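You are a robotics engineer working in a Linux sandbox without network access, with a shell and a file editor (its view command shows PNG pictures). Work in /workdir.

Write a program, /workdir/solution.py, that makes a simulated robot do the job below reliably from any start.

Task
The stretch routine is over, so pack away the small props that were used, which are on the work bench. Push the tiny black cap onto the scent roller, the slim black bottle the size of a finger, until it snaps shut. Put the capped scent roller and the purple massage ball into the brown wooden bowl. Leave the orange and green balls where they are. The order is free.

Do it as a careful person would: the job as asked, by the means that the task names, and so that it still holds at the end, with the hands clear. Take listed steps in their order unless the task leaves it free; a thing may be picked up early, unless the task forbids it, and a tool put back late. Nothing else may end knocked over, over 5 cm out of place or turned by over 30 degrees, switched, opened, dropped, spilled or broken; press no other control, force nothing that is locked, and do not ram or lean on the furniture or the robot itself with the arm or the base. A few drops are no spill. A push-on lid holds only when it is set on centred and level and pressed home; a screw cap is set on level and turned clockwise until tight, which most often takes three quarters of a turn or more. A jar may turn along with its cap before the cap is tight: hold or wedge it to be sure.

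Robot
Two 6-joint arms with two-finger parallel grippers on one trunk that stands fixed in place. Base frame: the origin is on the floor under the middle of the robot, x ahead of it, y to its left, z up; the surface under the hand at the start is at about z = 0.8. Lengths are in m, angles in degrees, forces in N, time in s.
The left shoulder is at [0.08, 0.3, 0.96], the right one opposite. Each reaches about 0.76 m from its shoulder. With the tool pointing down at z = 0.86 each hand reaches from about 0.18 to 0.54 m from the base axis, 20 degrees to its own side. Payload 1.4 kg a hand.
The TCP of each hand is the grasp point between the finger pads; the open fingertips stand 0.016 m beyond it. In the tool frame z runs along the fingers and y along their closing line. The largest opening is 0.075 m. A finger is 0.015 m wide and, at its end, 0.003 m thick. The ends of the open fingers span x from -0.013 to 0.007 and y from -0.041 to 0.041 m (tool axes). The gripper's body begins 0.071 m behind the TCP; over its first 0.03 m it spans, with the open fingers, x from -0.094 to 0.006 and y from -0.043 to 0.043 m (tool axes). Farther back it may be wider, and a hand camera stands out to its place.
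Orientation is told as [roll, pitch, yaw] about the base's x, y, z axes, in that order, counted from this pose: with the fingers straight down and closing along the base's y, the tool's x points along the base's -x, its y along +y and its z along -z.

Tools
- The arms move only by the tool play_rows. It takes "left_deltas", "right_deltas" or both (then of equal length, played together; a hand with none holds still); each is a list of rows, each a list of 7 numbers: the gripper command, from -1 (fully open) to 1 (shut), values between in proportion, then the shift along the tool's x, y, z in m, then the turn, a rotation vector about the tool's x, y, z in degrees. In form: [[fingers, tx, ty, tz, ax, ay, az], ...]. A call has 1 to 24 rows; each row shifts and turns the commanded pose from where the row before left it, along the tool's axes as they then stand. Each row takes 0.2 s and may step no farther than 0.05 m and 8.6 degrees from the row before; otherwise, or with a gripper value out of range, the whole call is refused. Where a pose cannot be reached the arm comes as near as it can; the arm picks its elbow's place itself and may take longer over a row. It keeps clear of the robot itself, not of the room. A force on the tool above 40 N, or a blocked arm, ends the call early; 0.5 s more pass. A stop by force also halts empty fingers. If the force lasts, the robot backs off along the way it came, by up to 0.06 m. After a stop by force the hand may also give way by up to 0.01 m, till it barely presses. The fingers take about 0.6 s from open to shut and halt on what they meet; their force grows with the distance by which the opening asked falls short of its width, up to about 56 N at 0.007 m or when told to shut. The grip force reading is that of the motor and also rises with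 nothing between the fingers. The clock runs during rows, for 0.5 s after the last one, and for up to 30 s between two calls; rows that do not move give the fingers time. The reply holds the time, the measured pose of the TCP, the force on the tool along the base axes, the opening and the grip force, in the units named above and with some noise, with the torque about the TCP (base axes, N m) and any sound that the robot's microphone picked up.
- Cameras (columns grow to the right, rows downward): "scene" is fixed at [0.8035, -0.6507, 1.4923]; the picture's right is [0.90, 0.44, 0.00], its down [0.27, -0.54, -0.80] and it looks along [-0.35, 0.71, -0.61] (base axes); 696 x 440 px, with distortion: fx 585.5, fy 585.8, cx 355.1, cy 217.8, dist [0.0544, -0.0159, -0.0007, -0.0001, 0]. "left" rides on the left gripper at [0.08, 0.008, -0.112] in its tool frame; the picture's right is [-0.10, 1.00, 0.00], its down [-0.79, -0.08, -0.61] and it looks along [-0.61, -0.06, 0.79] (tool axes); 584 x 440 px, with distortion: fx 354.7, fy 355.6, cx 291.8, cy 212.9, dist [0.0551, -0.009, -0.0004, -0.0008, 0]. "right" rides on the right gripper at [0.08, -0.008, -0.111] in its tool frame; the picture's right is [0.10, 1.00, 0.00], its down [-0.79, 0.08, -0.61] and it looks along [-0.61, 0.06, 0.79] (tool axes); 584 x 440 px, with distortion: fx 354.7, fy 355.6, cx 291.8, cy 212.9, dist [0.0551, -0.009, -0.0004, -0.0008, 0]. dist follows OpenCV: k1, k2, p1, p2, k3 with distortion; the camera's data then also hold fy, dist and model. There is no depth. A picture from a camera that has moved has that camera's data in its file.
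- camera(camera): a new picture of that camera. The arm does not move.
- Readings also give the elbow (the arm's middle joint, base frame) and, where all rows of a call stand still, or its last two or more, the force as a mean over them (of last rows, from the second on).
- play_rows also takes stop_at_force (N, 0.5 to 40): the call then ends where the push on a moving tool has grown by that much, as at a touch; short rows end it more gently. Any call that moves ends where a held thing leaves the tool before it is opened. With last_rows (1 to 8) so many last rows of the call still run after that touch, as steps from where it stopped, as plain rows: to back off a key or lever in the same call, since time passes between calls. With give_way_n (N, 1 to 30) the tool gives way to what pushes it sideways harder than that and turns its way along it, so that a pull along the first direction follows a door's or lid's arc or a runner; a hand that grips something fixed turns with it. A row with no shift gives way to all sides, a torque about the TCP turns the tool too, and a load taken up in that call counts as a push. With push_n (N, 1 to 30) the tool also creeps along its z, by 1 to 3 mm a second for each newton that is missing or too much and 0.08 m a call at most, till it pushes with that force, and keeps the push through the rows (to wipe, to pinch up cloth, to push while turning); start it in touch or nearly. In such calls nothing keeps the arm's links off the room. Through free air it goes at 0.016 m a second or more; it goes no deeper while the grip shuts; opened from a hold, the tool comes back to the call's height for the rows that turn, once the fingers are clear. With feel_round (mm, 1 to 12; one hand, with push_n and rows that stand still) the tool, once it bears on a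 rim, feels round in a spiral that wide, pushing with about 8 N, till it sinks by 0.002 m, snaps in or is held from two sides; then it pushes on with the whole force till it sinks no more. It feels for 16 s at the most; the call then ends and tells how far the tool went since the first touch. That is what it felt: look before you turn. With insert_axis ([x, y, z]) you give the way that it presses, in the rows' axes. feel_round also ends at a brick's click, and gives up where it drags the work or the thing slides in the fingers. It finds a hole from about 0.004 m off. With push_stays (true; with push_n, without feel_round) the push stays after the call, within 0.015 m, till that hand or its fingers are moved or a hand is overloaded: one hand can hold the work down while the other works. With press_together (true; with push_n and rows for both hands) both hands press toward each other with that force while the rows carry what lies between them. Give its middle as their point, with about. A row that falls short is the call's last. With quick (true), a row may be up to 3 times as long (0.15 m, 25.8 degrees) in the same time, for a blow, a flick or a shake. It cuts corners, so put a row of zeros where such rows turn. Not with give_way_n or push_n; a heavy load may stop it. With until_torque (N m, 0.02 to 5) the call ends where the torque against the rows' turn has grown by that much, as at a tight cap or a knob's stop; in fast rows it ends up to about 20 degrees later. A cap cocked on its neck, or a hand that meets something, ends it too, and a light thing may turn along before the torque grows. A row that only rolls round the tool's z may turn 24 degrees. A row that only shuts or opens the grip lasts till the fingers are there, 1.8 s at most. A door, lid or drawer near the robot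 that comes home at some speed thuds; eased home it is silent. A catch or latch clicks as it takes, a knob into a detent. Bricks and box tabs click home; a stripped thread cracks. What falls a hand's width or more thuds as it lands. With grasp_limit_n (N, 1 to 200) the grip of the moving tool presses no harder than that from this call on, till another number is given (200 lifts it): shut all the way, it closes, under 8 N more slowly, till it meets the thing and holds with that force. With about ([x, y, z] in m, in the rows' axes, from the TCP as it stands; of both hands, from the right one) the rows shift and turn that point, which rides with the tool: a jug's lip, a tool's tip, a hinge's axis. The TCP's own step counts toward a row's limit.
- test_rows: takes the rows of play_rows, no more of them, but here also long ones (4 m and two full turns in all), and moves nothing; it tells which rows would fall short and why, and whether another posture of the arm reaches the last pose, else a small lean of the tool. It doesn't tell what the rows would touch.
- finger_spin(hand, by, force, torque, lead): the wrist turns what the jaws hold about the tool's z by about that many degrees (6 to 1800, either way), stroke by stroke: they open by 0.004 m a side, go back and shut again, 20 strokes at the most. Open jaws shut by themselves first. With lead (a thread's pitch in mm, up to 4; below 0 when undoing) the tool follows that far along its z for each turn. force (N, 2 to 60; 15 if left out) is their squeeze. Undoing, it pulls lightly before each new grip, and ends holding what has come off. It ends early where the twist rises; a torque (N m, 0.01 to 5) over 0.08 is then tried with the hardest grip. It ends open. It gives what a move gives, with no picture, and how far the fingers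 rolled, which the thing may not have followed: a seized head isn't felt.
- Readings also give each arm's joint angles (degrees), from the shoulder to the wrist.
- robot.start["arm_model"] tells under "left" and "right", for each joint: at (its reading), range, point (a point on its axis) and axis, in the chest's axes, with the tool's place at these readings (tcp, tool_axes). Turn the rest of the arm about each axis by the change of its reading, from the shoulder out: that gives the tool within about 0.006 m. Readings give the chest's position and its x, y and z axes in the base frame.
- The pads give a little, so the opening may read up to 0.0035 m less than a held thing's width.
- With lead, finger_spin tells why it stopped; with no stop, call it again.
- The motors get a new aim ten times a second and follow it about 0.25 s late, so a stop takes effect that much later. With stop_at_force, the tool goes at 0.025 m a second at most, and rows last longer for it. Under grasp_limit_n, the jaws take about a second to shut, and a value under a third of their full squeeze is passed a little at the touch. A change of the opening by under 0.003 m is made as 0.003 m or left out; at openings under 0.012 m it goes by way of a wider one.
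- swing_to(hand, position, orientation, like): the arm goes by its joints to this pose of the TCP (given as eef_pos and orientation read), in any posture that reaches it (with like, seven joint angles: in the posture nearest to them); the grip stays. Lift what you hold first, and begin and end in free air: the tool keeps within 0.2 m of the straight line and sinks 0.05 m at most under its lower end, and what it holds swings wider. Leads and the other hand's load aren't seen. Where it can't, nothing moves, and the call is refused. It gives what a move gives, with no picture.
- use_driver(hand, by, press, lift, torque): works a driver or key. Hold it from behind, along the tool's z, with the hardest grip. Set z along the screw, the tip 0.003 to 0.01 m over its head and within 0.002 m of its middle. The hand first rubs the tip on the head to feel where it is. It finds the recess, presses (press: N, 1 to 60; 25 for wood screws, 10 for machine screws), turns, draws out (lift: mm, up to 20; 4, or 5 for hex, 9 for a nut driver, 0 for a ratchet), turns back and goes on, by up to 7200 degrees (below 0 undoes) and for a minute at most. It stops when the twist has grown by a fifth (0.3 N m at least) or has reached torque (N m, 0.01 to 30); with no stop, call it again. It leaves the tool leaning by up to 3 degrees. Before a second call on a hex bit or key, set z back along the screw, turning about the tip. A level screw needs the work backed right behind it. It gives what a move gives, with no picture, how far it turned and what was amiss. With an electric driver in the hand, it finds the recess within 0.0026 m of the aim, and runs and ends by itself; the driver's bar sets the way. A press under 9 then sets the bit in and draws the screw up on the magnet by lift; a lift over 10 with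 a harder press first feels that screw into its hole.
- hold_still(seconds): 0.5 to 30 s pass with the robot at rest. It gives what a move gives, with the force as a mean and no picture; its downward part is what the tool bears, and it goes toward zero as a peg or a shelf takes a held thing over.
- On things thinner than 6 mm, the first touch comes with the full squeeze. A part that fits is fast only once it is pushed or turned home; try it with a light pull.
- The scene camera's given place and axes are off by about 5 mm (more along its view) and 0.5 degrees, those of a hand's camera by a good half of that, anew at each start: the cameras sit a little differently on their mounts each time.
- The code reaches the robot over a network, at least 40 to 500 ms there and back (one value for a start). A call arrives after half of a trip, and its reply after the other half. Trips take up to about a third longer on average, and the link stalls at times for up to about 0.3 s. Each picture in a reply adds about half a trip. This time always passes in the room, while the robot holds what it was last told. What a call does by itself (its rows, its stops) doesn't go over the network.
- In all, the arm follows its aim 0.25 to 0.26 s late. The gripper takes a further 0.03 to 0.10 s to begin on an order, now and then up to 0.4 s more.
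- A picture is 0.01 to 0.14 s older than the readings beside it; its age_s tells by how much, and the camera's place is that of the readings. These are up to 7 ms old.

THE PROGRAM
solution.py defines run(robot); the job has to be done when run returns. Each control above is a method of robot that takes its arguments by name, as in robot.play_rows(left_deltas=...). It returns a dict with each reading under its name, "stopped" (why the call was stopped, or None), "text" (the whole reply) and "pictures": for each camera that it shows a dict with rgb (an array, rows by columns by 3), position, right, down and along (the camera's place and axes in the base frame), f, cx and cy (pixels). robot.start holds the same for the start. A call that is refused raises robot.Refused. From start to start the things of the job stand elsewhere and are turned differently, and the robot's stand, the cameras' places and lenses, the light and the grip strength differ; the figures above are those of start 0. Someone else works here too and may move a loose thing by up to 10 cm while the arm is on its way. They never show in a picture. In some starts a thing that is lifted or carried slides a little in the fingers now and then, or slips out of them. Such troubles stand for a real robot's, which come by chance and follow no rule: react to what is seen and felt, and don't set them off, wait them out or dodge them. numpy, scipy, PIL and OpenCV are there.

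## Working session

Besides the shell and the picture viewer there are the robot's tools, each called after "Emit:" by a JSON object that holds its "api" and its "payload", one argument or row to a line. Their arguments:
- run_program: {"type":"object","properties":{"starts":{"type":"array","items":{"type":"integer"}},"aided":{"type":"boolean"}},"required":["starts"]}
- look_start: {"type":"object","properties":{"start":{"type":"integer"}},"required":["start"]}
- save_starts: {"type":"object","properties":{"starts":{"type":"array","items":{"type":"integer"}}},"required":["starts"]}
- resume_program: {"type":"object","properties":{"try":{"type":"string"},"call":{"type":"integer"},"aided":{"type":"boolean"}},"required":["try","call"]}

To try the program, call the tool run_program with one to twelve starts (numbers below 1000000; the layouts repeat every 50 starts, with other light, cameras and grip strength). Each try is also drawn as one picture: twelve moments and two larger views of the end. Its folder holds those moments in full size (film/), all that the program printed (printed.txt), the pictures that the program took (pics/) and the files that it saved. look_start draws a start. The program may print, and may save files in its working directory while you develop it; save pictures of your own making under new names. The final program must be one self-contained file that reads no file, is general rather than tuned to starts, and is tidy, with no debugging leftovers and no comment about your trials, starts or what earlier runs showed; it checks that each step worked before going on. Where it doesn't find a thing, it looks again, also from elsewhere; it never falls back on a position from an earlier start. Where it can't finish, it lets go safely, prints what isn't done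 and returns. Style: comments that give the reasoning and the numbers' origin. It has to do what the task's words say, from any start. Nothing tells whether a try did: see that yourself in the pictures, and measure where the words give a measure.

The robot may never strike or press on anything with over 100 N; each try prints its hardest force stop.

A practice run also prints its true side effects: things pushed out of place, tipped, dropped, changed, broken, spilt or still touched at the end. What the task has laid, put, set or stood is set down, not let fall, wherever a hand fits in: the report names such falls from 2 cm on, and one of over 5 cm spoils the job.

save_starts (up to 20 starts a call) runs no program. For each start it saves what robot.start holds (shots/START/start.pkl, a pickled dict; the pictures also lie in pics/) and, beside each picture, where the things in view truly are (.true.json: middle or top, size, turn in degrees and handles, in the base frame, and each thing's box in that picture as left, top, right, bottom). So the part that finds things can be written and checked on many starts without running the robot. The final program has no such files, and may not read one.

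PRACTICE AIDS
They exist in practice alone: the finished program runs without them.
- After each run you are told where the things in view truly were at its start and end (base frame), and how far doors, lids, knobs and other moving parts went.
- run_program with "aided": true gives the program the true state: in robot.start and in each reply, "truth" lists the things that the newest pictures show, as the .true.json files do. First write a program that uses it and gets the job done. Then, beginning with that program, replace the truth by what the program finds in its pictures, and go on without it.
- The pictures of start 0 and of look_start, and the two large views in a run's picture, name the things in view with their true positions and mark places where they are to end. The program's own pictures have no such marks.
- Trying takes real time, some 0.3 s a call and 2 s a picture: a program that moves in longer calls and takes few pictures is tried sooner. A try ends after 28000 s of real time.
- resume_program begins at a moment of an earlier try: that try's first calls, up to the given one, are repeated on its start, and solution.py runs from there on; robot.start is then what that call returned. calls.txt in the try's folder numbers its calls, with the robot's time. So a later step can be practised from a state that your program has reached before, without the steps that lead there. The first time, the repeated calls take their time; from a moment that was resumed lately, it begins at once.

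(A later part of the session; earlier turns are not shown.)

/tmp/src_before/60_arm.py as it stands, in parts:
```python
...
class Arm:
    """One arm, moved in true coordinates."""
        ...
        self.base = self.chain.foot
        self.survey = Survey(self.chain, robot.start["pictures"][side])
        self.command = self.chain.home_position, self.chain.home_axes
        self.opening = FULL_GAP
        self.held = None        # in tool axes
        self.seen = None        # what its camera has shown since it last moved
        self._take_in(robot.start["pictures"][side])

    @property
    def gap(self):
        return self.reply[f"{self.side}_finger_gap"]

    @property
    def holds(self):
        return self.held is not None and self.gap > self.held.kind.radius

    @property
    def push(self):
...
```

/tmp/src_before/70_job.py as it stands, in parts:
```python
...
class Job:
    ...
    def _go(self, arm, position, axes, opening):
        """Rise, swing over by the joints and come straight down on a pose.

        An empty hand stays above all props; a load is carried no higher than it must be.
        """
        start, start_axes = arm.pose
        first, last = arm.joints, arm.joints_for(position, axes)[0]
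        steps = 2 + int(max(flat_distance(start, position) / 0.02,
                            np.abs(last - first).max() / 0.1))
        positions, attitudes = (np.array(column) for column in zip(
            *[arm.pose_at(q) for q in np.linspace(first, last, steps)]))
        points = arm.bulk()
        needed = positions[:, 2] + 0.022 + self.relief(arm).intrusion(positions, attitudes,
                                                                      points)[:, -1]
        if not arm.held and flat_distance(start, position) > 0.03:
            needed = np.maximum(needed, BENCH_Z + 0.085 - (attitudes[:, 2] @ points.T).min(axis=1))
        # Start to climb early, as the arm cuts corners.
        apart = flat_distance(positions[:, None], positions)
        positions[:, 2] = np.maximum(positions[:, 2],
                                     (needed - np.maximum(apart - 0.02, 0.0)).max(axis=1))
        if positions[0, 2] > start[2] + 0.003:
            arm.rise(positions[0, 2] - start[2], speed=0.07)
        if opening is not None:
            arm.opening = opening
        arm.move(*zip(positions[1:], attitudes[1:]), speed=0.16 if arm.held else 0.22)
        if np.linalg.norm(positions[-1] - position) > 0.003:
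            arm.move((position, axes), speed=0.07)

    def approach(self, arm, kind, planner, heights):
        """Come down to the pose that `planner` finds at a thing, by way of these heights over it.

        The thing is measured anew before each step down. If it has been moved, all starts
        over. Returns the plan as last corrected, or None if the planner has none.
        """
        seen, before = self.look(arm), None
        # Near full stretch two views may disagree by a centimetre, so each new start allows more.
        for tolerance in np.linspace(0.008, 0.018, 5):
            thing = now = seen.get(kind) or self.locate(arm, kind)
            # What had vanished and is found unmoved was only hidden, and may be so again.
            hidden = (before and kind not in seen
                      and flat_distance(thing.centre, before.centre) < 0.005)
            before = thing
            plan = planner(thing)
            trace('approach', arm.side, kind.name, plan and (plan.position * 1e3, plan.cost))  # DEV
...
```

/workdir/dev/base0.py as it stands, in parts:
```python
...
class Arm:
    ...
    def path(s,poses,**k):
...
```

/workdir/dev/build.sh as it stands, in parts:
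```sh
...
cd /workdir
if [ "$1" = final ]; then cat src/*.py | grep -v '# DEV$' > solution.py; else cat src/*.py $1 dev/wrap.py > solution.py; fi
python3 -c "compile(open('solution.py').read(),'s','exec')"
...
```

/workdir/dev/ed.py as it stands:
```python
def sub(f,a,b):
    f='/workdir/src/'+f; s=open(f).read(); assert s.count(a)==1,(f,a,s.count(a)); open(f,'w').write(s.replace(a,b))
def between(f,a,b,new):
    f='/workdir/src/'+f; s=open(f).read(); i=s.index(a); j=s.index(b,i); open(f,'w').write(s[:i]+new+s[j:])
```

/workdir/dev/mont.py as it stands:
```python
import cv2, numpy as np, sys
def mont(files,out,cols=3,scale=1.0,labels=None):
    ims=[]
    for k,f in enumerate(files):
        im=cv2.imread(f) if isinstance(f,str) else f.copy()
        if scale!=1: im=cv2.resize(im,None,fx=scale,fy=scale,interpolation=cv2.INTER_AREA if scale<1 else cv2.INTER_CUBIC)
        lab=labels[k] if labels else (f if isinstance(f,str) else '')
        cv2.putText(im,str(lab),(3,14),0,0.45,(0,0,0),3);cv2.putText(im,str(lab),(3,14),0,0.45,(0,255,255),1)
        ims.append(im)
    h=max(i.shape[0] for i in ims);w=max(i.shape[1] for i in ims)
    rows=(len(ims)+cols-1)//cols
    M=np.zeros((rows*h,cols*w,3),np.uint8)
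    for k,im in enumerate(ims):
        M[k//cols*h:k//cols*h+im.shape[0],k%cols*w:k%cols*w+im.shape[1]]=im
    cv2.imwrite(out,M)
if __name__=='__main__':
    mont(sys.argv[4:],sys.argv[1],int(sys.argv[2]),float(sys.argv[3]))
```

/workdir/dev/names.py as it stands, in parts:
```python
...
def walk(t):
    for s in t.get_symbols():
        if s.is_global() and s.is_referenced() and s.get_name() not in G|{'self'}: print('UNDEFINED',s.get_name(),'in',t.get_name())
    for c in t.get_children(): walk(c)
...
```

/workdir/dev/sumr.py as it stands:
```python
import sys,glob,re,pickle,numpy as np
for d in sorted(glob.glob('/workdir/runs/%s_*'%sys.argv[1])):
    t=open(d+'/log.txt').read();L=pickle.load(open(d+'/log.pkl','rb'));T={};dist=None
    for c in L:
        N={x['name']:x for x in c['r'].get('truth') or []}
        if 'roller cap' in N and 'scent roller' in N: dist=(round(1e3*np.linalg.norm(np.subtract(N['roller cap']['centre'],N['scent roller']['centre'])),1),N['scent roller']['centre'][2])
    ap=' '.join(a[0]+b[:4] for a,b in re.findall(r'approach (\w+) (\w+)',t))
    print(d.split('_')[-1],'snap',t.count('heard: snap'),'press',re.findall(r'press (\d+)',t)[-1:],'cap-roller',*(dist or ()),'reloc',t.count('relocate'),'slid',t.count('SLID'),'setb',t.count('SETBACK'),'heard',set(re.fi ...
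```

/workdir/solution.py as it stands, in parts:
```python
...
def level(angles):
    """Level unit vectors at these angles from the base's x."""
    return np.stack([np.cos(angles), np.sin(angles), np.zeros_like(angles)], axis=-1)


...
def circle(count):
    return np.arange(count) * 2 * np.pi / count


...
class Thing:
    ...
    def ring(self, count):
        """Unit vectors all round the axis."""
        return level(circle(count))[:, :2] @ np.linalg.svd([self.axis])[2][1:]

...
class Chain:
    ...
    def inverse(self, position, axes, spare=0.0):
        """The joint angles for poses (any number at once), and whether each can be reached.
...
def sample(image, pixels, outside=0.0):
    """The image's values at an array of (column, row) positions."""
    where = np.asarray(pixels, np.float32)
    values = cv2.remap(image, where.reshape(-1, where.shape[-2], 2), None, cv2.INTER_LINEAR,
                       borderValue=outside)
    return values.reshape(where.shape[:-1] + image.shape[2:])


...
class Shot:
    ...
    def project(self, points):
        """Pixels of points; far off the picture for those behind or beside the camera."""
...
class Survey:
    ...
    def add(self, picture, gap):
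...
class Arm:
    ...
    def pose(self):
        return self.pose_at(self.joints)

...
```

Emit:
{"api": "run_program", "payload": {
  "starts": [62,77,207,204],
  "aided": true
}}

```text
start 62: the program ran to its end; ended at 175 s after 91 calls; force stops 0; side effects: none; picture: runs/034_start62/film.png
truly, at the start (base frame, m): scent roller middle [0.374, -0.12, 0.824], turned 0.0 degrees; massage ball middle [0.424, 0.064, 0.831], turned -80.0 degrees; ball bowl middle [0.374, 0.23, 0.828], turned 0.0 degrees; hold timer middle [0.575, -0.345, 0.829], turned -90.0 degrees; roller cap middle [0.45, -0.12, 0.81], turned 0.0 degrees; strap ring middle [0.547, -0.445, 0.802], turned 0.0 degrees; yoga block middle [0.665, 0.485, 0.838], turned -9.0 degrees; stretch strap middle [0.731, -0.499, 0.819], its own corners [[0.568, -0.465, 0.802], [0.761, -0.52, 0.801], [0.761, -0.52, 0.841], [0.568, -0.425, 0.802]], 21% lying open; massage ball middle [0.754, -0.09, 0.831], turned 0.0 degrees; massage ball middle [0.754, 0.03, 0.831], turned 0.0 degrees
truly, at the end (base frame, m): scent roller middle [0.336, 0.203, 0.813], turned 45.0 degrees; massage ball middle [0.343, 0.241, 0.837], turned -138.0 degrees; ball bowl middle [0.374, 0.23, 0.828], turned 0.0 degrees; strap ring middle [0.547, -0.445, 0.802], turned 0.0 degrees; roller cap middle [0.356, 0.183, 0.813], turned 45.0 degrees; hold timer middle [0.575, -0.345, 0.829], turned -90.0 degrees; add key middle [0.581, -0.305, 0.859], slid to -0.0 (shut 0.0, open 0.002); yoga block middle [0.665, 0.485, 0.838], turned -9.0 degrees; sponge middle [0.675, -0.325, 0.816]; right bench drawer middle [0.5, -0.697, 0.668], slid to 0.0 (shut 0.0, open 0.36)
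truly, parts that move: middle bench drawer slides from 0 (shut) to 360 (open) mm: 0 at the start, 0 to 0 on the way, 0 at the end; start key slides from 0 (shut) to 2 (open) mm: -0 at the start, -0 to -0 on the way, -0 at the end; add key slides from 0 (shut) to 2 (open) mm: -0 at the start, -0 to -0 on the way, -0 at the end; clear key slides from 0 (shut) to 2 (open) mm: -0 at the start, -0 to -0 on the way, -0 at the end; right bench drawer slides from 0 (shut) to 360 (open) mm: 0 at the start, 0 to 0 on the way, 0 at the end

start 77: the program ran to its end; ended at 230 s after 118 calls; force stops 0; side effects: none; picture: runs/034_start77/film.png
truly, at the start (base frame, m): scent roller middle [0.747, -0.146, 0.824], turned -70.0 degrees; massage ball middle [0.604, 0.016, 0.831], turned 103.0 degrees; ball bowl middle [0.703, 0.196, 0.828], turned -153.0 degrees; roller cap middle [0.5, -0.17, 0.81], turned 0.0 degrees; add key middle [0.631, -0.355, 0.859], slid to -0.0 (shut 0.0, open 0.002); hold timer middle [0.625, -0.395, 0.829], turned -90.0 degrees; start key middle [0.631, -0.395, 0.859], slid to -0.0 (shut 0.0, open 0.002); clear key middle [0.631, -0.435, 0.859], slid to -0.0 (shut 0.0, open 0.002); sponge middle [0.725, -0.375, 0.816]; yoga block middle [0.715, 0.435, 0.838], turned -9.0 degrees; mat spray trigger middle [0.81, -0.369, 0.98], turned to -0.0 degrees (shut 0.0, open 20.0)
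truly, at the end (base frame, m): scent roller middle [0.741, 0.174, 0.813], turned -5.0 degrees; massage ball middle [0.711, 0.196, 0.837], turned 154.0 degrees; ball bowl middle [0.703, 0.196, 0.828], turned -153.0 degrees; strap ring middle [0.597, -0.495, 0.802], turned 0.0 degrees; clear key middle [0.631, -0.435, 0.859], slid to -0.0 (shut 0.0, open 0.002); start key middle [0.631, -0.395, 0.859], slid to -0.0 (shut 0.0, open 0.002); hold timer middle [0.625, -0.395, 0.829], turned -90.0 degrees; add key middle [0.631, -0.355, 0.859], slid to -0.0 (shut 0.0, open 0.002); yoga block middle [0.715, 0.435, 0.838], turned -9.0 degrees; sponge middle [0.725, -0.375, 0.816]
truly, parts that move: add key slides from 0 (shut) to 2 (open) mm: -0 at the start, -0 to -0 on the way, -0 at the end; start key slides from 0 (shut) to 2 (open) mm: -0 at the start, -0 to -0 on the way, -0 at the end; clear key slides from 0 (shut) to 2 (open) mm: -0 at the start, -0 to -0 on the way, -0 at the end; mat spray trigger turns from 0 (shut) to 20 (open) degrees: -0 at the start, -0 to -0 on the way, -0 at the end; middle bench drawer slides from 0 (shut) to 360 (open) mm: 0 at the start, 0 to 0 on the way, 0 at the end

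start 207: the program ran to its end; ended at 333 s after 146 calls; force stops 0; side effects: none; picture: runs/034_start207/film.png
truly, at the start (base frame, m): scent roller middle [0.529, -0.092, 0.824], turned 83.0 degrees; massage ball middle [0.519, -0.023, 0.831], turned 154.0 degrees; ball bowl middle [0.552, 0.164, 0.828], turned 15.0 degrees; roller cap middle [0.45, -0.22, 0.81], turned 0.0 degrees; add key middle [0.581, -0.405, 0.859], slid to -0.0 (shut 0.0, open 0.002); start key middle [0.581, -0.445, 0.859], slid to -0.0 (shut 0.0, open 0.002); hold timer middle [0.575, -0.445, 0.829], turned -90.0 degrees; clear key middle [0.581, -0.485, 0.859], slid to -0.0 (shut 0.0, open 0.002); yoga block middle [0.665, 0.385, 0.838], turned -9.0 degrees; strap ring middle [0.547, -0.545, 0.802], turned 0.0 degrees; sponge middle [0.675, -0.425, 0.816]; mat spray trigger middle [0.76, -0.419, 0.98], turned to -0.0 degrees (shut 0.0, open 20.0); mat spray middle [0.79, -0.415, 0.912], turned 8.0 degrees
truly, at the end (base frame, m): scent roller middle [0.545, 0.197, 0.813], turned -15.0 degrees; massage ball middle [0.568, 0.162, 0.837], turned -73.0 degrees; ball bowl middle [0.552, 0.164, 0.828], turned 15.0 degrees; start key middle [0.581, -0.445, 0.859], slid to -0.0 (shut 0.0, open 0.002); add key middle [0.581, -0.405, 0.859], slid to -0.0 (shut 0.0, open 0.002); clear key middle [0.581, -0.485, 0.859], slid to -0.0 (shut 0.0, open 0.002); hold timer middle [0.575, -0.445, 0.829], turned -90.0 degrees; strap ring middle [0.547, -0.545, 0.802], turned 0.0 degrees; roller cap middle [0.538, 0.169, 0.813], turned -14.0 degrees; yoga block middle [0.665, 0.385, 0.838], turned -9.0 degrees; sponge middle [0.675, -0.425, 0.816]
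truly, parts that move: add key slides from 0 (shut) to 2 (open) mm: -0 at the start, -0 to -0 on the way, -0 at the end; start key slides from 0 (shut) to 2 (open) mm: -0 at the start, -0 to -0 on the way, -0 at the end; clear key slides from 0 (shut) to 2 (open) mm: -0 at the start, -0 to -0 on the way, -0 at the end; mat spray trigger turns from 0 (shut) to 20 (open) degrees: -0 at the start, -0 to -0 on the way, -0 at the end

start 204: the program ran to its end; ended at 282 s after 159 calls; force stops 0; side effects: none; picture: runs/034_start204/film.png
truly, at the start (base frame, m): scent roller middle [0.584, -0.17, 0.824], turned 0.0 degrees; massage ball middle [0.496, -0.034, 0.831], turned -21.0 degrees; ball bowl middle [0.584, 0.18, 0.828], turned 0.0 degrees; roller cap middle [0.65, -0.17, 0.81], turned 0.0 degrees
truly, at the end (base frame, m): scent roller middle [0.578, 0.156, 0.813], turned -18.0 degrees; massage ball middle [0.548, 0.19, 0.837], turned -3.0 degrees; ball bowl middle [0.584, 0.18, 0.828], turned 0.0 degrees; roller cap middle [0.587, 0.184, 0.813], turned -18.0 degrees
truly, parts that move: middle bench drawer slides from 0 (shut) to 360 (open) mm: 0 at the start, 0 to 0 on the way, 0 at the end; start key slides from 0 (shut) to 2 (open) mm: -0 at the start, -0 to -0 on the way, -0 at the end; add key slides from 0 (shut) to 2 (open) mm: -0 at the start, -0 to -0 on the way, -0 at the end; clear key slides from 0 (shut) to 2 (open) mm: -0 at the start, -0 to -0 on the way, -0 at the end
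```

```bash
cd /workdir && python3 dev/sumr.py 034 | cut -c1-220; sed -i '/^        self.look(arm)  # DEV$/d' src/70_job.py && python3 - <<'EOF'
import sys; sys.path.insert(0,'dev')
from ed import *
between('60_arm.py','    @property\n    def push','    @property\n    def joints','')
sub('70_job.py','so each new start allows more.','so each attempt allows more.')
open('dev/wrap.py','a').write('''
Arm.push=property(lambda s:s.reply.get(f"{s.side}_mean force",s.reply[f"{s.side}_contact_force"])[2])
''')
EOF
dev/build.sh final; awk 'length>100{print FILENAME": "FNR": "$0}' solution.py; cat > dev/unused.py <<'EOF'
import ast,collections
t=ast.parse(open('/workdir/solution.py').read());defs=set();use=collections.Counter()
for n in ast.walk(t):
    if isinstance(n,(ast.FunctionDef,ast.ClassDef)): defs.add(n.name)
    elif isinstance(n,(ast.Name,ast.Attribute)):
        name=n.id if isinstance(n,ast.Name) else n.attr
        if isinstance(n.ctx,ast.Store): defs.add(name)
        else: use[name]+=1
print('unused:',[d for d in defs if not use[d] and d not in ('run','_','__init__')])
for f in ast.walk(t):
    if isinstance(f,ast.FunctionDef):
        st={n.id for n in ast.walk(f) if isinstance(n,ast.Name) and isinstance(n.ctx,ast.Store)}|{a.arg for a in f.args.args}
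        ld={n.id for n in ast.walk(f) if isinstance(n,ast.Name) and isinstance(n.ctx,ast.Load)}
        if st-ld-{'_','self'}: print(f.name,st-ld-{'_','self'})
EOF
python3 dev/unused.py; grep -n "trace\|DEV\|truth\|open(" solution.py; wc -l solution.py; tail -3 solution.py
```

```text
start204 snap 1 press ['24'] cap-roller 29.4 0.813 reloc 2 slid 0 setb 0 heard set() falls [9, 11, 3, 2] | rscen rcap rcap rcap rscen lcapp lbowl lbowl lpurp lbowl lbowl
start207 snap 1 press ['12'] cap-roller 28.9 0.813 reloc 2 slid 0 setb 0 heard set() falls [11, 1, 1] | rscen rcap rscen lcapp lbowl lpurp rpurp lpurp lbowl
start62 snap 1 press ['16'] cap-roller 28.3 0.813 reloc 0 slid 0 setb 0 heard set() falls [10, 9] | rcap rscen lcapp lbowl lpurp lbowl
start77 snap 1 press ['20'] cap-roller 29.1 0.813 reloc 1 slid 0 setb 0 heard set() falls [14, 0] | rscen rcap rscen lcapp lbowl lpurp lbowl
solution.py: 586:         q, reached = self.chain.inverse(foot + (position - foot - shift) @ tilt, tilt.T @ axes, spare)
solution.py: 839:         bore, rim = (np.percentile(sample(shot.value, shot.project(end + radius * rod.ring(24))), 20)
solution.py: 1406:             bare = sample(arm.shot.bench, arm.shot.project(unseen[:, None] + 0.015 * level(circle(4))))
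unused: ['start_axes']
_go {'start_axes'}
1815 solution.py
    for kind in job.left_to_do():
        print("Not done: the scent roller is neither capped nor in the bowl." if kind is CAP
              else f"Not done: the {kind.name} is not in the bowl.")
```

```bash
cd /workdir && python3 - <<'EOF'
import sys; sys.path.insert(0,'dev')
from ed import *
sub('30_survey.py','''        q, reached = self.chain.inverse(foot + (position - foot - shift) @ tilt, tilt.T @ axes, spare)
''','''        q, reached = self.chain.inverse(foot + (position - foot - shift) @ tilt, tilt.T @ axes,
                                        spare)
''')
sub('40_rods.py','''        bore, rim = (np.percentile(sample(shot.value, shot.project(end + radius * rod.ring(24))), 20)
                     for radius in (0.0028, 0.0056))
''','''        rings = [shot.project(end + radius * rod.ring(24)) for radius in (0.0028, 0.0056)]
        bore, rim = np.percentile(sample(shot.value, rings), 20, axis=1)
''')
sub('70_job.py','''            bare = sample(arm.shot.bench, arm.shot.project(unseen[:, None] + 0.015 * level(circle(4))))
''','''            around = unseen[:, None] + 0.015 * level(circle(4))
            bare = sample(arm.shot.bench, arm.shot.project(around))
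''')
sub('70_job.py','start, start_axes = arm.pose','start = arm.pose[0]')
EOF
dev/build.sh final; awk 'length>100{print FILENAME": "FNR": "$0}' solution.py; python3 dev/unused.py; cp solution.py /workdir/dev/final_v1.py; md5sum solution.py
```

```text
unused: []
290a8dcbd1ff85c1a47bd93bf67d93bb  solution.py
```

Emit:
{"api": "run_program", "payload": {
  "starts": [40,41,42,43,44,45,46,47,48,49]
}}

```text
start 40: the program ran to its end; ended at 174 s after 94 calls; force stops 0; side effects: none; picture: runs/035_start40/film.png
truly, at the start (base frame, m): scent roller middle [0.477, -0.258, 0.824], turned 63.0 degrees; massage ball middle [0.466, -0.153, 0.831], turned -106.0 degrees; ball bowl middle [0.515, 0.099, 0.828], turned 105.0 degrees; roller cap middle [0.4, -0.17, 0.81], turned 0.0 degrees; add key middle [0.531, -0.355, 0.859], slid to -0.0 (shut 0.0, open 0.002); start key middle [0.531, -0.395, 0.859], slid to -0.0 (shut 0.0, open 0.002); hold timer middle [0.525, -0.395, 0.829], turned -90.0 degrees; clear key middle [0.531, -0.435, 0.859], slid to -0.0 (shut 0.0, open 0.002); strap ring middle [0.497, -0.495, 0.802], turned 0.0 degrees; sponge middle [0.625, -0.375, 0.816]; yoga block middle [0.615, 0.435, 0.838], turned -9.0 degrees; mat spray trigger middle [0.71, -0.369, 0.98], turned to -0.0 degrees (shut 0.0, open 20.0); mat spray middle [0.74, -0.365, 0.912], turned 8.0 degrees; stretch strap middle [0.681, -0.549, 0.819], its own corners [[0.518, -0.515, 0.802], [0.711, -0.57, 0.801], [0.711, -0.57, 0.841], [0.518, -0.475, 0.802]], 21% lying open
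truly, at the end (base frame, m): scent roller middle [0.538, 0.083, 0.813], turned -114.0 degrees; massage ball middle [0.483, 0.117, 0.837], turned -77.0 degrees; ball bowl middle [0.515, 0.099, 0.828], turned 105.0 degrees; clear key middle [0.531, -0.435, 0.859], slid to -0.0 (shut 0.0, open 0.002); start key middle [0.531, -0.395, 0.859], slid to -0.0 (shut 0.0, open 0.002); strap ring middle [0.497, -0.495, 0.802], turned 0.0 degrees; hold timer middle [0.525, -0.395, 0.829], turned -90.0 degrees; add key middle [0.531, -0.355, 0.859], slid to -0.0 (shut 0.0, open 0.002); sponge middle [0.625, -0.375, 0.816]; mat spray trigger middle [0.71, -0.369, 0.98], turned to -0.0 degrees (shut 0.0, open 20.0); stretch strap middle [0.681, -0.549, 0.819], its own corners [[0.518, -0.515, 0.802], [0.711, -0.57, 0.801], [0.711, -0.57, 0.841], [0.518, -0.475, 0.802]], 21% lying open; roller cap middle [0.512, 0.095, 0.813], turned 66.0 degrees; resistance band middle [0.626, -0.704, 0.802], its own corners [[0.497, -0.785, 0.8], [0.69, -0.745, 0.805], [0.684, -0.628, 0.803], [0.491, -0.667, 0.8]], 29% lying open; right bench drawer middle [0.45, -0.747, 0.668], slid to 0.0 (shut 0.0, open 0.36)
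truly, parts that move: add key slides from 0 (shut) to 2 (open) mm: -0 at the start, -0 to -0 on the way, -0 at the end; start key slides from 0 (shut) to 2 (open) mm: -0 at the start, -0 to -0 on the way, -0 at the end; clear key slides from 0 (shut) to 2 (open) mm: -0 at the start, -0 to -0 on the way, -0 at the end; mat spray trigger turns from 0 (shut) to 20 (open) degrees: -0 at the start, -0 to -0 on the way, -0 at the end; right bench drawer slides from 0 (shut) to 360 (open) mm: 0 at the start, 0 to 0 on the way, 0 at the end

start 41: the program ran to its end; ended at 223 s after 123 calls; force stops 0; side effects: none; picture: runs/035_start41/film.png
truly, at the start (base frame, m): scent roller middle [0.667, -0.212, 0.824], turned -136.0 degrees; massage ball middle [0.458, -0.004, 0.831], turned 8.0 degrees; ball bowl middle [0.669, 0.025, 0.828], turned 129.0 degrees; roller cap middle [0.5, -0.17, 0.81], turned 0.0 degrees; add key middle [0.631, -0.355, 0.859], slid to -0.0 (shut 0.0, open 0.002); hold timer middle [0.625, -0.395, 0.829], turned -90.0 degrees; start key middle [0.631, -0.395, 0.859], slid to -0.0 (shut 0.0, open 0.002); clear key middle [0.631, -0.435, 0.859], slid to -0.0 (shut 0.0, open 0.002); strap ring middle [0.597, -0.495, 0.802], turned 0.0 degrees; sponge middle [0.725, -0.375, 0.816]; yoga block middle [0.715, 0.435, 0.838], turned -9.0 degrees; mat spray trigger middle [0.81, -0.369, 0.98], turned to -0.0 degrees (shut 0.0, open 20.0)
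truly, at the end (base frame, m): scent roller middle [0.697, 0.061, 0.813], turned 64.0 degrees; massage ball middle [0.65, 0.034, 0.837], turned 28.0 degrees; ball bowl middle [0.669, 0.025, 0.828], turned 129.0 degrees; strap ring middle [0.597, -0.495, 0.802], turned 0.0 degrees; clear key middle [0.631, -0.435, 0.859], slid to -0.0 (shut 0.0, open 0.002); start key middle [0.631, -0.395, 0.859], slid to -0.0 (shut 0.0, open 0.002); hold timer middle [0.625, -0.395, 0.829], turned -90.0 degrees; add key middle [0.631, -0.355, 0.859], slid to -0.0 (shut 0.0, open 0.002); sponge middle [0.725, -0.375, 0.816]
truly, parts that move: add key slides from 0 (shut) to 2 (open) mm: -0 at the start, -0 to -0 on the way, -0 at the end; start key slides from 0 (shut) to 2 (open) mm: -0 at the start, -0 to -0 on the way, -0 at the end; clear key slides from 0 (shut) to 2 (open) mm: -0 at the start, -0 to -0 on the way, -0 at the end; mat spray trigger turns from 0 (shut) to 20 (open) degrees: -0 at the start, -0 to -0 on the way, -0 at the end; middle bench drawer slides from 0 (shut) to 360 (open) mm: 0 at the start, 0 to 0 on the way, 0 at the end

start 42: the program ran to its end; ended at 210 s after 118 calls; force stops 0; side effects: none; picture: runs/035_start42/film.png
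truly, at the start (base frame, m): scent roller middle [0.572, -0.079, 0.824], turned -154.0 degrees; massage ball middle [0.377, -0.04, 0.831], turned -113.0 degrees; ball bowl middle [0.6, 0.207, 0.828], turned 174.0 degrees; add key middle [0.581, -0.305, 0.859], slid to -0.0 (shut 0.0, open 0.002); start key middle [0.581, -0.345, 0.859], slid to -0.0 (shut 0.0, open 0.002); hold timer middle [0.575, -0.345, 0.829], turned -90.0 degrees; roller cap middle [0.45, -0.12, 0.81], turned 0.0 degrees; clear key middle [0.581, -0.385, 0.859], slid to -0.0 (shut 0.0, open 0.002); strap ring middle [0.547, -0.445, 0.802], turned 0.0 degrees; sponge middle [0.675, -0.325, 0.816]; yoga block middle [0.665, 0.485, 0.838], turned -9.0 degrees; mat spray trigger middle [0.76, -0.319, 0.98], turned to -0.0 degrees (shut 0.0, open 20.0); stretch strap middle [0.731, -0.499, 0.819], its own corners [[0.568, -0.465, 0.802], [0.761, -0.52, 0.801], [0.761, -0.52, 0.841], [0.568, -0.425, 0.802]], 21% lying open; mat spray middle [0.79, -0.315, 0.912], turned 8.0 degrees
truly, at the end (base frame, m): scent roller middle [0.618, 0.193, 0.813], turned -82.0 degrees; massage ball middle [0.579, 0.229, 0.837], turned -112.0 degrees; ball bowl middle [0.6, 0.207, 0.828], turned 174.0 degrees; strap ring middle [0.547, -0.445, 0.802], turned 0.0 degrees; clear key middle [0.581, -0.385, 0.859], slid to -0.0 (shut 0.0, open 0.002); start key middle [0.581, -0.345, 0.859], slid to -0.0 (shut 0.0, open 0.002); hold timer middle [0.575, -0.345, 0.829], turned -90.0 degrees; add key middle [0.581, -0.305, 0.859], slid to -0.0 (shut 0.0, open 0.002); yoga block middle [0.665, 0.485, 0.838], turned -9.0 degrees; roller cap middle [0.589, 0.19, 0.813], turned -82.0 degrees; sponge middle [0.675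, -0.325, 0.816]; right bench drawer middle [0.5, -0.697, 0.668], slid to 0.0 (shut 0.0, open 0.36)
truly, parts that move: add key slides from 0 (shut) to 2 (open) mm: -0 at the start, -0 to -0 on the way, -0 at the end; start key slides from 0 (shut) to 2 (open) mm: -0 at the start, -0 to -0 on the way, -0 at the end; clear key slides from 0 (shut) to 2 (open) mm: -0 at the start, -0 to -0 on the way, -0 at the end; mat spray trigger turns from 0 (shut) to 20 (open) degrees: -0 at the start, -0 to -0 on the way, -0 at the end; middle bench drawer slides from 0 (shut) to 360 (open) mm: 0 at the start, 0 to 0 on the way, 0 at the end; right bench drawer slides from 0 (shut) to 360 (open) mm: 0 at the start, 0 to 0 on the way, 0 at the end

start 43: the program ran to its end; ended at 157 s after 93 calls; force stops 0; side effects: none; picture: runs/035_start43/film.png
truly, at the start (base frame, m): scent roller middle [0.53, -0.209, 0.824], turned -174.0 degrees; massage ball middle [0.376, -0.073, 0.831], turned 14.0 degrees; ball bowl middle [0.404, 0.18, 0.828], turned 0.0 degrees; roller cap middle [0.45, -0.17, 0.81], turned 0.0 degrees; add key middle [0.581, -0.355, 0.859], slid to -0.0 (shut 0.0, open 0.002); start key middle [0.581, -0.395, 0.859], slid to -0.0 (shut 0.0, open 0.002); hold timer middle [0.575, -0.395, 0.829], turned -90.0 degrees; clear key middle [0.581, -0.435, 0.859], slid to -0.0 (shut 0.0, open 0.002); strap ring middle [0.547, -0.495, 0.802], turned 0.0 degrees; sponge middle [0.675, -0.375, 0.816]; yoga block middle [0.665, 0.435, 0.838], turned -9.0 degrees; mat spray middle [0.79, -0.365, 0.912], turned 8.0 degrees; massage ball middle [0.784, -0.14, 0.831], turned 0.0 degrees; stretch strap middle [0.731, -0.549, 0.819],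 its own corners [[0.568, -0.515, 0.802], [0.761, -0.57, 0.801], [0.761, -0.57, 0.841], [0.568, -0.475, 0.802]], 21% lying open
truly, at the end (base frame, m): scent roller middle [0.384, 0.187, 0.813], turned -110.0 degrees; massage ball middle [0.388, 0.218, 0.837], turned 6.0 degrees; ball bowl middle [0.404, 0.18, 0.828], turned 0.0 degrees; clear key middle [0.581, -0.435, 0.859], slid to -0.0 (shut 0.0, open 0.002); strap ring middle [0.547, -0.495, 0.802], turned 0.0 degrees; start key middle [0.581, -0.395, 0.859], slid to -0.0 (shut 0.0, open 0.002); hold timer middle [0.575, -0.395, 0.829], turned -90.0 degrees; add key middle [0.581, -0.355, 0.859], slid to -0.0 (shut 0.0, open 0.002); roller cap middle [0.411, 0.177, 0.813], turned 70.0 degrees; yoga block middle [0.665, 0.435, 0.838], turned -9.0 degrees; sponge middle [0.675, -0.375, 0.816]
truly, parts that move: add key slides from 0 (shut) to 2 (open) mm: -0 at the start, -0 to -0 on the way, -0 at the end; start key slides from 0 (shut) to 2 (open) mm: -0 at the start, -0 to -0 on the way, -0 at the end; clear key slides from 0 (shut) to 2 (open) mm: -0 at the start, -0 to -0 on the way, -0 at the end; middle bench drawer slides from 0 (shut) to 360 (open) mm: 0 at the start, 0 to 0 on the way, 0 at the end; mat spray trigger turns from 0 (shut) to 20 (open) degrees: -0 at the start, -0 to -0 on the way, -0 at the end

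start 44: the program ran to its end; ended at 170 s after 93 calls; force stops 0; side effects: none; picture: runs/035_start44/film.png
truly, at the start (base frame, m): scent roller middle [0.498, -0.174, 0.824], turned 80.0 degrees; massage ball middle [0.445, -0.011, 0.831], turned 70.0 degrees; ball bowl middle [0.603, 0.187, 0.828], turned 177.0 degrees; add key middle [0.531, -0.355, 0.859], slid to -0.0 (shut 0.0, open 0.002); roller cap middle [0.4, -0.17, 0.81], turned 0.0 degrees; start key middle [0.531, -0.395, 0.859], slid to -0.0 (shut 0.0, open 0.002); hold timer middle [0.525, -0.395, 0.829], turned -90.0 degrees; clear key middle [0.531, -0.435, 0.859], slid to -0.0 (shut 0.0, open 0.002); strap ring middle [0.497, -0.495, 0.802], turned 0.0 degrees; sponge middle [0.625, -0.375, 0.816]; yoga block middle [0.615, 0.435, 0.838], turned -9.0 degrees; mat spray trigger middle [0.71, -0.369, 0.98], turned to -0.0 degrees (shut 0.0, open 20.0); mat spray middle [0.74, -0.365, 0.912], turned 8.0 degrees; stretch strap middle [0.681, -0.549, 0.819], its own corners [[0.518, -0.515, 0.802], [0.711, -0.57, 0.801], [0.711, -0.57, 0.841], [0.518, -0.475, 0.802]], 21% lying open
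truly, at the end (base frame, m): scent roller middle [0.615, 0.144, 0.813], turned -95.0 degrees; massage ball middle [0.572, 0.218, 0.837], turned 46.0 degrees; ball bowl middle [0.603, 0.187, 0.828], turned 177.0 degrees; clear key middle [0.531, -0.435, 0.859], slid to -0.0 (shut 0.0, open 0.002); start key middle [0.531, -0.395, 0.859], slid to -0.0 (shut 0.0, open 0.002); strap ring middle [0.497, -0.495, 0.802], turned 0.0 degrees; hold timer middle [0.525, -0.395, 0.829], turned -90.0 degrees; add key middle [0.531, -0.355, 0.859], slid to -0.0 (shut 0.0, open 0.002); yoga block middle [0.615, 0.435, 0.838], turned -9.0 degrees; sponge middle [0.625, -0.375, 0.816]; mat spray trigger middle [0.71, -0.369, 0.98], turned to -0.0 degrees (shut 0.0, open 20.0); stretch strap middle [0.681, -0.549, 0.819], its own corners [[0.518, -0.515, 0.802], [0.711, -0.57, 0.801], [0.711, -0.57, 0.841], [0.518, -0.475, 0.802]], 21% lying open; roller cap middle [0.586, 0.146, 0.813], turned -95.0 degrees; resistance band middle [0.626, -0.704, 0.802], its own corners [[0.497, -0.785, 0.8], [0.69, -0.745, 0.805], [0.684, -0.628, 0.803], [0.491, -0.667, 0.8]], 29% lying open
truly, parts that move: add key slides from 0 (shut) to 2 (open) mm: -0 at the start, -0 to -0 on the way, -0 at the end; start key slides from 0 (shut) to 2 (open) mm: -0 at the start, -0 to -0 on the way, -0 at the end; clear key slides from 0 (shut) to 2 (open) mm: -0 at the start, -0 to -0 on the way, -0 at the end; mat spray trigger turns from 0 (shut) to 20 (open) degrees: -0 at the start, -0 to -0 on the way, -0 at the end

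start 45: the program ran to its end; ended at 213 s after 117 calls; force stops 0; side effects: none; picture: runs/035_start45/film.png
truly, at the start (base frame, m): scent roller middle [0.532, -0.049, 0.824], turned 111.0 degrees; massage ball middle [0.443, 0.071, 0.831], turned 19.0 degrees; ball bowl middle [0.64, 0.169, 0.828], turned -171.0 degrees; add key middle [0.581, -0.305, 0.859], slid to -0.0 (shut 0.0, open 0.002); start key middle [0.581, -0.345, 0.859], slid to -0.0 (shut 0.0, open 0.002); hold timer middle [0.575, -0.345, 0.829], turned -90.0 degrees; roller cap middle [0.45, -0.12, 0.81], turned 0.0 degrees; clear key middle [0.581, -0.385, 0.859], slid to -0.0 (shut 0.0, open 0.002); strap ring middle [0.547, -0.445, 0.802], turned 0.0 degrees; sponge middle [0.675, -0.325, 0.816]; yoga block middle [0.665, 0.485, 0.838], turned -9.0 degrees; mat spray trigger middle [0.76, -0.319, 0.98], turned to -0.0 degrees (shut 0.0, open 20.0); stretch strap middle [0.731, -0.499, 0.819], its own corners [[0.568, -0.465, 0.802], [0.761, -0.52, 0.801], [0.761, -0.52, 0.841], [0.568, -0.425, 0.802]], 21% lying open; mat spray middle [0.79, -0.315, 0.912], turned 8.0 degrees
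truly, at the end (base frame, m): scent roller middle [0.661, 0.169, 0.813], turned -101.0 degrees; massage ball middle [0.6, 0.157, 0.837], turned 123.0 degrees; ball bowl middle [0.64, 0.169, 0.828], turned -171.0 degrees; strap ring middle [0.547, -0.445, 0.802], turned 0.0 degrees; clear key middle [0.581, -0.385, 0.859], slid to -0.0 (shut 0.0, open 0.002); start key middle [0.581, -0.345, 0.859], slid to -0.0 (shut 0.0, open 0.002); hold timer middle [0.575, -0.345, 0.829], turned -90.0 degrees; add key middle [0.581, -0.305, 0.859], slid to -0.0 (shut 0.0, open 0.002); yoga block middle [0.665, 0.485, 0.838], turned -9.0 degrees; sponge middle [0.675, -0.325, 0.816]; right bench drawer middle [0.5, -0.697, 0.668], slid to 0.0 (shut 0.0, open 0.36); roller cap middle [0.633, 0.174, 0.813], turned -101.0 degrees
truly, parts that move: add key slides from 0 (shut) to 2 (open) mm: -0 at the start, -0 to -0 on the way, -0 at the end; start key slides from 0 (shut) to 2 (open) mm: -0 at the start, -0 to -0 on the way, -0 at the end; clear key slides from 0 (shut) to 2 (open) mm: -0 at the start, -0 to -0 on the way, -0 at the end; mat spray trigger turns from 0 (shut) to 20 (open) degrees: -0 at the start, -0 to -0 on the way, -0 at the end; right bench drawer slides from 0 (shut) to 360 (open) mm: 0 at the start, 0 to 0 on the way, 0 at the end

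start 46: the program ran to its end; ended at 175 s after 88 calls; force stops 0; side effects: none; picture: runs/035_start46/film.png
truly, at the start (base frame, m): scent roller middle [0.374, -0.17, 0.824], turned 0.0 degrees; massage ball middle [0.419, -0.002, 0.831], turned -8.0 degrees; ball bowl middle [0.374, 0.18, 0.828], turned 0.0 degrees; roller cap middle [0.45, -0.17, 0.81], turned 0.0 degrees; add key middle [0.581, -0.355, 0.859], slid to -0.0 (shut 0.0, open 0.002); start key middle [0.581, -0.395, 0.859], slid to -0.0 (shut 0.0, open 0.002); hold timer middle [0.575, -0.395, 0.829], turned -90.0 degrees; clear key middle [0.581, -0.435, 0.859], slid to -0.0 (shut 0.0, open 0.002); strap ring middle [0.547, -0.495, 0.802], turned 0.0 degrees; sponge middle [0.675, -0.375, 0.816]; yoga block middle [0.665, 0.435, 0.838], turned -9.0 degrees; massage ball middle [0.754, -0.14, 0.831], turned 0.0 degrees; stretch strap middle [0.731, -0.549, 0.819], its own corners [[0.568, -0.515, 0.802], [0.761, -0.57, 0.801], [0.761, -0.57, 0.841], [0.568, -0.475, 0.802]], 21% lying open
truly, at the end (base frame, m): scent roller middle [0.346, 0.19, 0.813], turned 70.0 degrees; massage ball middle [0.406, 0.164, 0.837], turned 26.0 degrees; ball bowl middle [0.374, 0.18, 0.828], turned 0.0 degrees; clear key middle [0.581, -0.435, 0.859], slid to -0.0 (shut 0.0, open 0.002); strap ring middle [0.547, -0.495, 0.802], turned 0.0 degrees; start key middle [0.581, -0.395, 0.859], slid to -0.0 (shut 0.0, open 0.002); roller cap middle [0.374, 0.18, 0.813], turned 70.0 degrees; hold timer middle [0.575, -0.395, 0.829], turned -90.0 degrees; add key middle [0.581, -0.355, 0.859], slid to -0.0 (shut 0.0, open 0.002); yoga block middle [0.665, 0.435, 0.838], turned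 -9.0 degrees; sponge middle [0.675, -0.375, 0.816]
truly, parts that move: add key slides from 0 (shut) to 2 (open) mm: -0 at the start, -0 to -0 on the way, -0 at the end; start key slides from 0 (shut) to 2 (open) mm: -0 at the start, -0 to -0 on the way, -0 at the end; clear key slides from 0 (shut) to 2 (open) mm: -0 at the start, -0 to -0 on the way, -0 at the end; middle bench drawer slides from 0 (shut) to 360 (open) mm: 0 at the start, 0 to 0 on the way, 0 at the end

start 47: the program ran to its end; ended at 222 s after 124 calls; force stops 0; side effects: none; picture: runs/035_start47/film.png
truly, at the start (base frame, m): scent roller middle [0.617, -0.089, 0.824], turned 104.0 degrees; massage ball middle [0.499, -0.029, 0.831], turned -23.0 degrees; ball bowl middle [0.577, 0.151, 0.828], turned -100.0 degrees; roller cap middle [0.5, -0.22, 0.81], turned 0.0 degrees; add key middle [0.631, -0.405, 0.859], slid to -0.0 (shut 0.0, open 0.002); hold timer middle [0.625, -0.445, 0.829], turned -90.0 degrees; start key middle [0.631, -0.445, 0.859], slid to -0.0 (shut 0.0, open 0.002); clear key middle [0.631, -0.485, 0.859], slid to -0.0 (shut 0.0, open 0.002); strap ring middle [0.597, -0.545, 0.802], turned 0.0 degrees; yoga block middle [0.715, 0.385, 0.838], turned -9.0 degrees; sponge middle [0.725, -0.425, 0.816]; mat spray trigger middle [0.81, -0.419, 0.98], turned to -0.0 degrees (shut 0.0, open 20.0)
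truly, at the end (base frame, m): scent roller middle [0.597, 0.16, 0.813], turned 170.0 degrees; massage ball middle [0.536, 0.167, 0.837], turned -7.0 degrees; ball bowl middle [0.577, 0.151, 0.828], turned -100.0 degrees; start key middle [0.631, -0.445, 0.859], slid to -0.0 (shut 0.0, open 0.002); add key middle [0.631, -0.405, 0.859], slid to -0.0 (shut 0.0, open 0.002); hold timer middle [0.625, -0.445, 0.829], turned -90.0 degrees; clear key middle [0.631, -0.485, 0.859], slid to -0.0 (shut 0.0, open 0.002); strap ring middle [0.597, -0.545, 0.802], turned 0.0 degrees; yoga block middle [0.715, 0.385, 0.838], turned -9.0 degrees; roller cap middle [0.592, 0.132, 0.813], turned -10.0 degrees; sponge middle [0.725, -0.425, 0.816]
truly, parts that move: add key slides from 0 (shut) to 2 (open) mm: -0 at the start, -0 to -0 on the way, -0 at the end; start key slides from 0 (shut) to 2 (open) mm: -0 at the start, -0 to -0 on the way, -0 at the end; clear key slides from 0 (shut) to 2 (open) mm: -0 at the start, -0 to -0 on the way, -0 at the end; mat spray trigger turns from 0 (shut) to 20 (open) degrees: -0 at the start, -0 to -0 on the way, -0 at the end; middle bench drawer slides from 0 (shut) to 360 (open) mm: 0 at the start, 0 to 0 on the way, 0 at the end

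start 48: the program ran to its end; ended at 205 s after 118 calls; force stops 0; side effects: none; picture: runs/035_start48/film.png
truly, at the start (base frame, m): scent roller middle [0.619, -0.102, 0.824], turned 177.0 degrees; massage ball middle [0.327, -0.062, 0.831], turned -172.0 degrees; ball bowl middle [0.567, 0.123, 0.828], turned 94.0 degrees; roller cap middle [0.45, -0.17, 0.81], turned 0.0 degrees; add key middle [0.581, -0.355, 0.859], slid to -0.0 (shut 0.0, open 0.002); start key middle [0.581, -0.395, 0.859], slid to -0.0 (shut 0.0, open 0.002); hold timer middle [0.575, -0.395, 0.829], turned -90.0 degrees; clear key middle [0.581, -0.435, 0.859], slid to -0.0 (shut 0.0, open 0.002); strap ring middle [0.547, -0.495, 0.802], turned 0.0 degrees; sponge middle [0.675, -0.375, 0.816]; yoga block middle [0.665, 0.435, 0.838], turned -9.0 degrees; mat spray trigger middle [0.76, -0.369, 0.98], turned to -0.0 degrees (shut 0.0, open 20.0); mat spray middle [0.79, -0.365, 0.912], turned 8.0 degrees; stretch strap middle [0.731, -0.549, 0.819], its own corners [[0.568, -0.515, 0.802], [0.761, -0.57, 0.801], [0.761, -0.57, 0.841], [0.568, -0.475, 0.802]], 21% lying open
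truly, at the end (base frame, m): scent roller middle [0.59, 0.108, 0.813], turned 73.0 degrees; massage ball middle [0.53, 0.134, 0.837], turned -138.0 degrees; ball bowl middle [0.567, 0.123, 0.828], turned 94.0 degrees; clear key middle [0.581, -0.435, 0.859], slid to -0.0 (shut 0.0, open 0.002); strap ring middle [0.547, -0.495, 0.802], turned 0.0 degrees; start key middle [0.581, -0.395, 0.859], slid to -0.0 (shut 0.0, open 0.002); hold timer middle [0.575, -0.395, 0.829], turned -90.0 degrees; add key middle [0.581, -0.355, 0.859], slid to -0.0 (shut 0.0, open 0.002); yoga block middle [0.665, 0.435, 0.838], turned -9.0 degrees; sponge middle [0.675, -0.375, 0.816]; roller cap middle [0.562, 0.117, 0.813], turned -107.0 degrees
truly, parts that move: add key slides from 0 (shut) to 2 (open) mm: -0 at the start, -0 to -0 on the way, -0 at the end; start key slides from 0 (shut) to 2 (open) mm: -0 at the start, -0 to -0 on the way, -0 at the end; clear key slides from 0 (shut) to 2 (open) mm: -0 at the start, -0 to -0 on the way, -0 at the end; mat spray trigger turns from 0 (shut) to 20 (open) degrees: -0 at the start, -0 to -0 on the way, -0 at the end; middle bench drawer slides from 0 (shut) to 360 (open) mm: 0 at the start, 0 to 0 on the way, 0 at the end

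start 49: the program ran to its end; ended at 163 s after 92 calls; force stops 0; side effects: none; picture: runs/035_start49/film.png
truly, at the start (base frame, m): scent roller middle [0.463, -0.17, 0.824], turned 0.0 degrees; massage ball middle [0.457, -0.036, 0.831], turned -45.0 degrees; ball bowl middle [0.463, 0.18, 0.828], turned 0.0 degrees; roller cap middle [0.55, -0.17, 0.81], turned 0.0 degrees; yoga block middle [0.765, 0.435, 0.838], turned -9.0 degrees; middle bench drawer middle [0.6, 0.0, 0.668], slid to 0.0 (shut 0.0, open 0.36)
truly, at the end (base frame, m): scent roller middle [0.455, 0.201, 0.813], turned 1.0 degrees; massage ball middle [0.489, 0.173, 0.837], turned -17.0 degrees; ball bowl middle [0.463, 0.18, 0.828], turned 0.0 degrees; roller cap middle [0.455, 0.172, 0.813], turned 2.0 degrees; strap ring middle [0.647, -0.495, 0.802], turned 0.0 degrees; hold timer middle [0.675, -0.395, 0.829], turned -90.0 degrees
truly, parts that move: middle bench drawer slides from 0 (shut) to 360 (open) mm: 0 at the start, 0 to 0 on the way, 0 at the end; add key slides from 0 (shut) to 2 (open) mm: -0 at the start, -0 to -0 on the way, -0 at the end; start key slides from 0 (shut) to 2 (open) mm: -0 at the start, -0 to -0 on the way, -0 at the end; clear key slides from 0 (shut) to 2 (open) mm: -0 at the start, -0 to -0 on the way, -0 at the end
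```

```bash
cd /workdir && ls runs/035_start41 runs/035_start41/film | head -24 | tr '\n' ' '; head -3 runs/035_start41/calls.txt | cut -c1-200; grep -il snap runs/035_start4*/*.txt | wc -l; cat runs/035_start4*/printed.txt | wc -l; python3 - <<'EOF'
import sys,glob,cv2;sys.path.insert(0,'/workdir/dev')
from mont import mont
ims=[]
for s in range(40,50):
    f=sorted(x for x in glob.glob(f'/workdir/runs/035_start{s}/pics/*.png') if 'scene' not in x)[-1]
    im=cv2.imread(f);cv2.putText(im,str(s),(10,40),0,1.3,(0,0,255),3);ims.append(im)
mont(ims,'/tmp/m.png',4,.6)
EOF
```

```text
runs/035_start41: calls.txt film film.png pics printed.txt solution.py  runs/035_start41/film: 00_0s.png 01_19s.png 02_32s.png 03_50s.png 04_66s.png 05_84s.png 06_95s.png 07_118s.png 08_145s.png 09_177s.png 10_198s.png 11_223s.png 1 2.5 s play_rows
2 5.2 s play_rows
3 7.0 s play_rows
0
0
```

View /tmp/m.png

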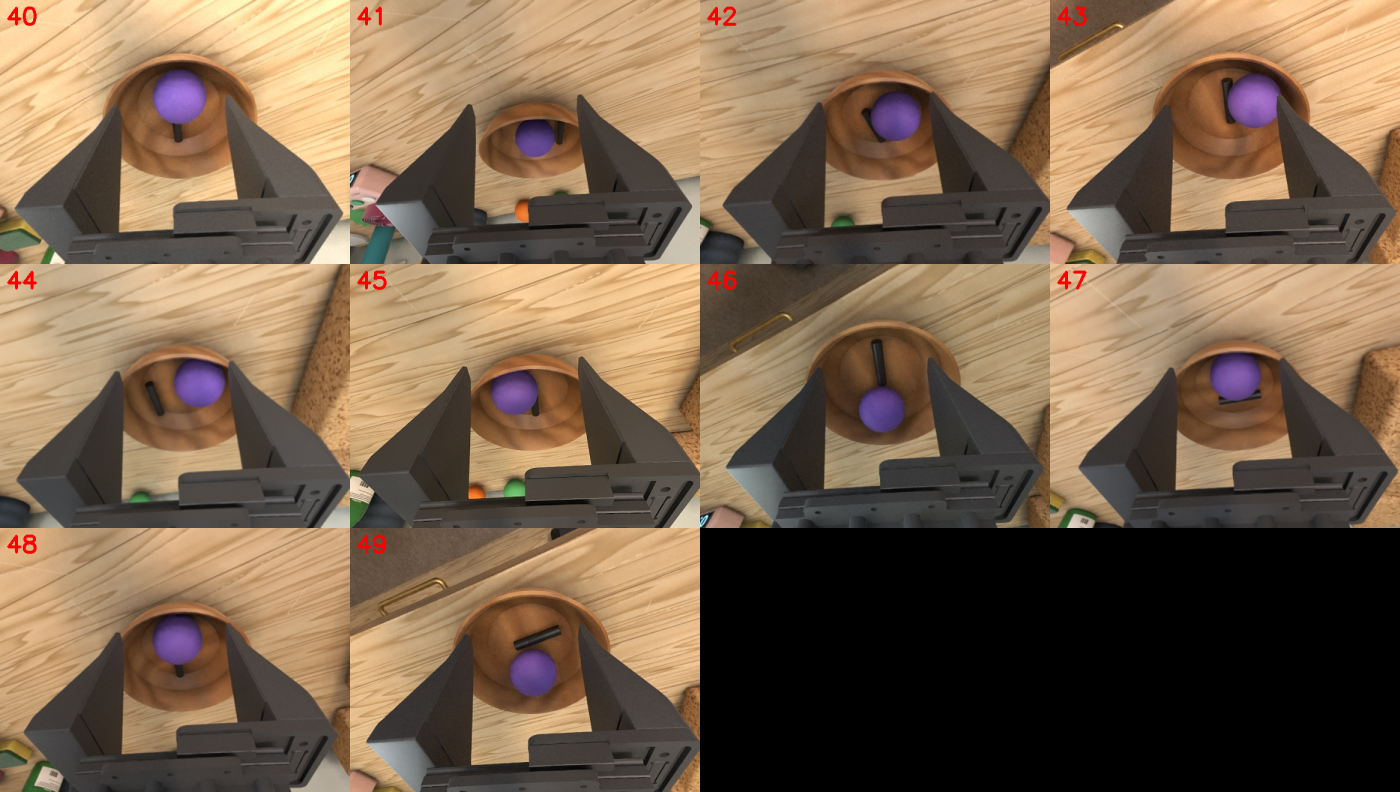

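```bash
cd /workdir && python3 - <<'EOF'
import sys,glob,cv2;sys.path.insert(0,'/workdir/dev')
from mont import mont
R=sorted(glob.glob('/workdir/runs/035_start41/pics/*right.png'));L=sorted(glob.glob('/workdir/runs/035_start41/pics/*left.png'))
ims=[]
for f in R[-3:-1]+L[2:3]+L[6:10]+['/workdir/runs/035_start41/film/11_223s.png']:
    im=cv2.resize(cv2.imread(f),(584,440));cv2.putText(im,f[-13:-4],(10,40),0,1,(0,0,255),2);ims.append(im)
mont(ims,'/tmp/m.png',4,.62)
EOF
```

```text
(no output)
```

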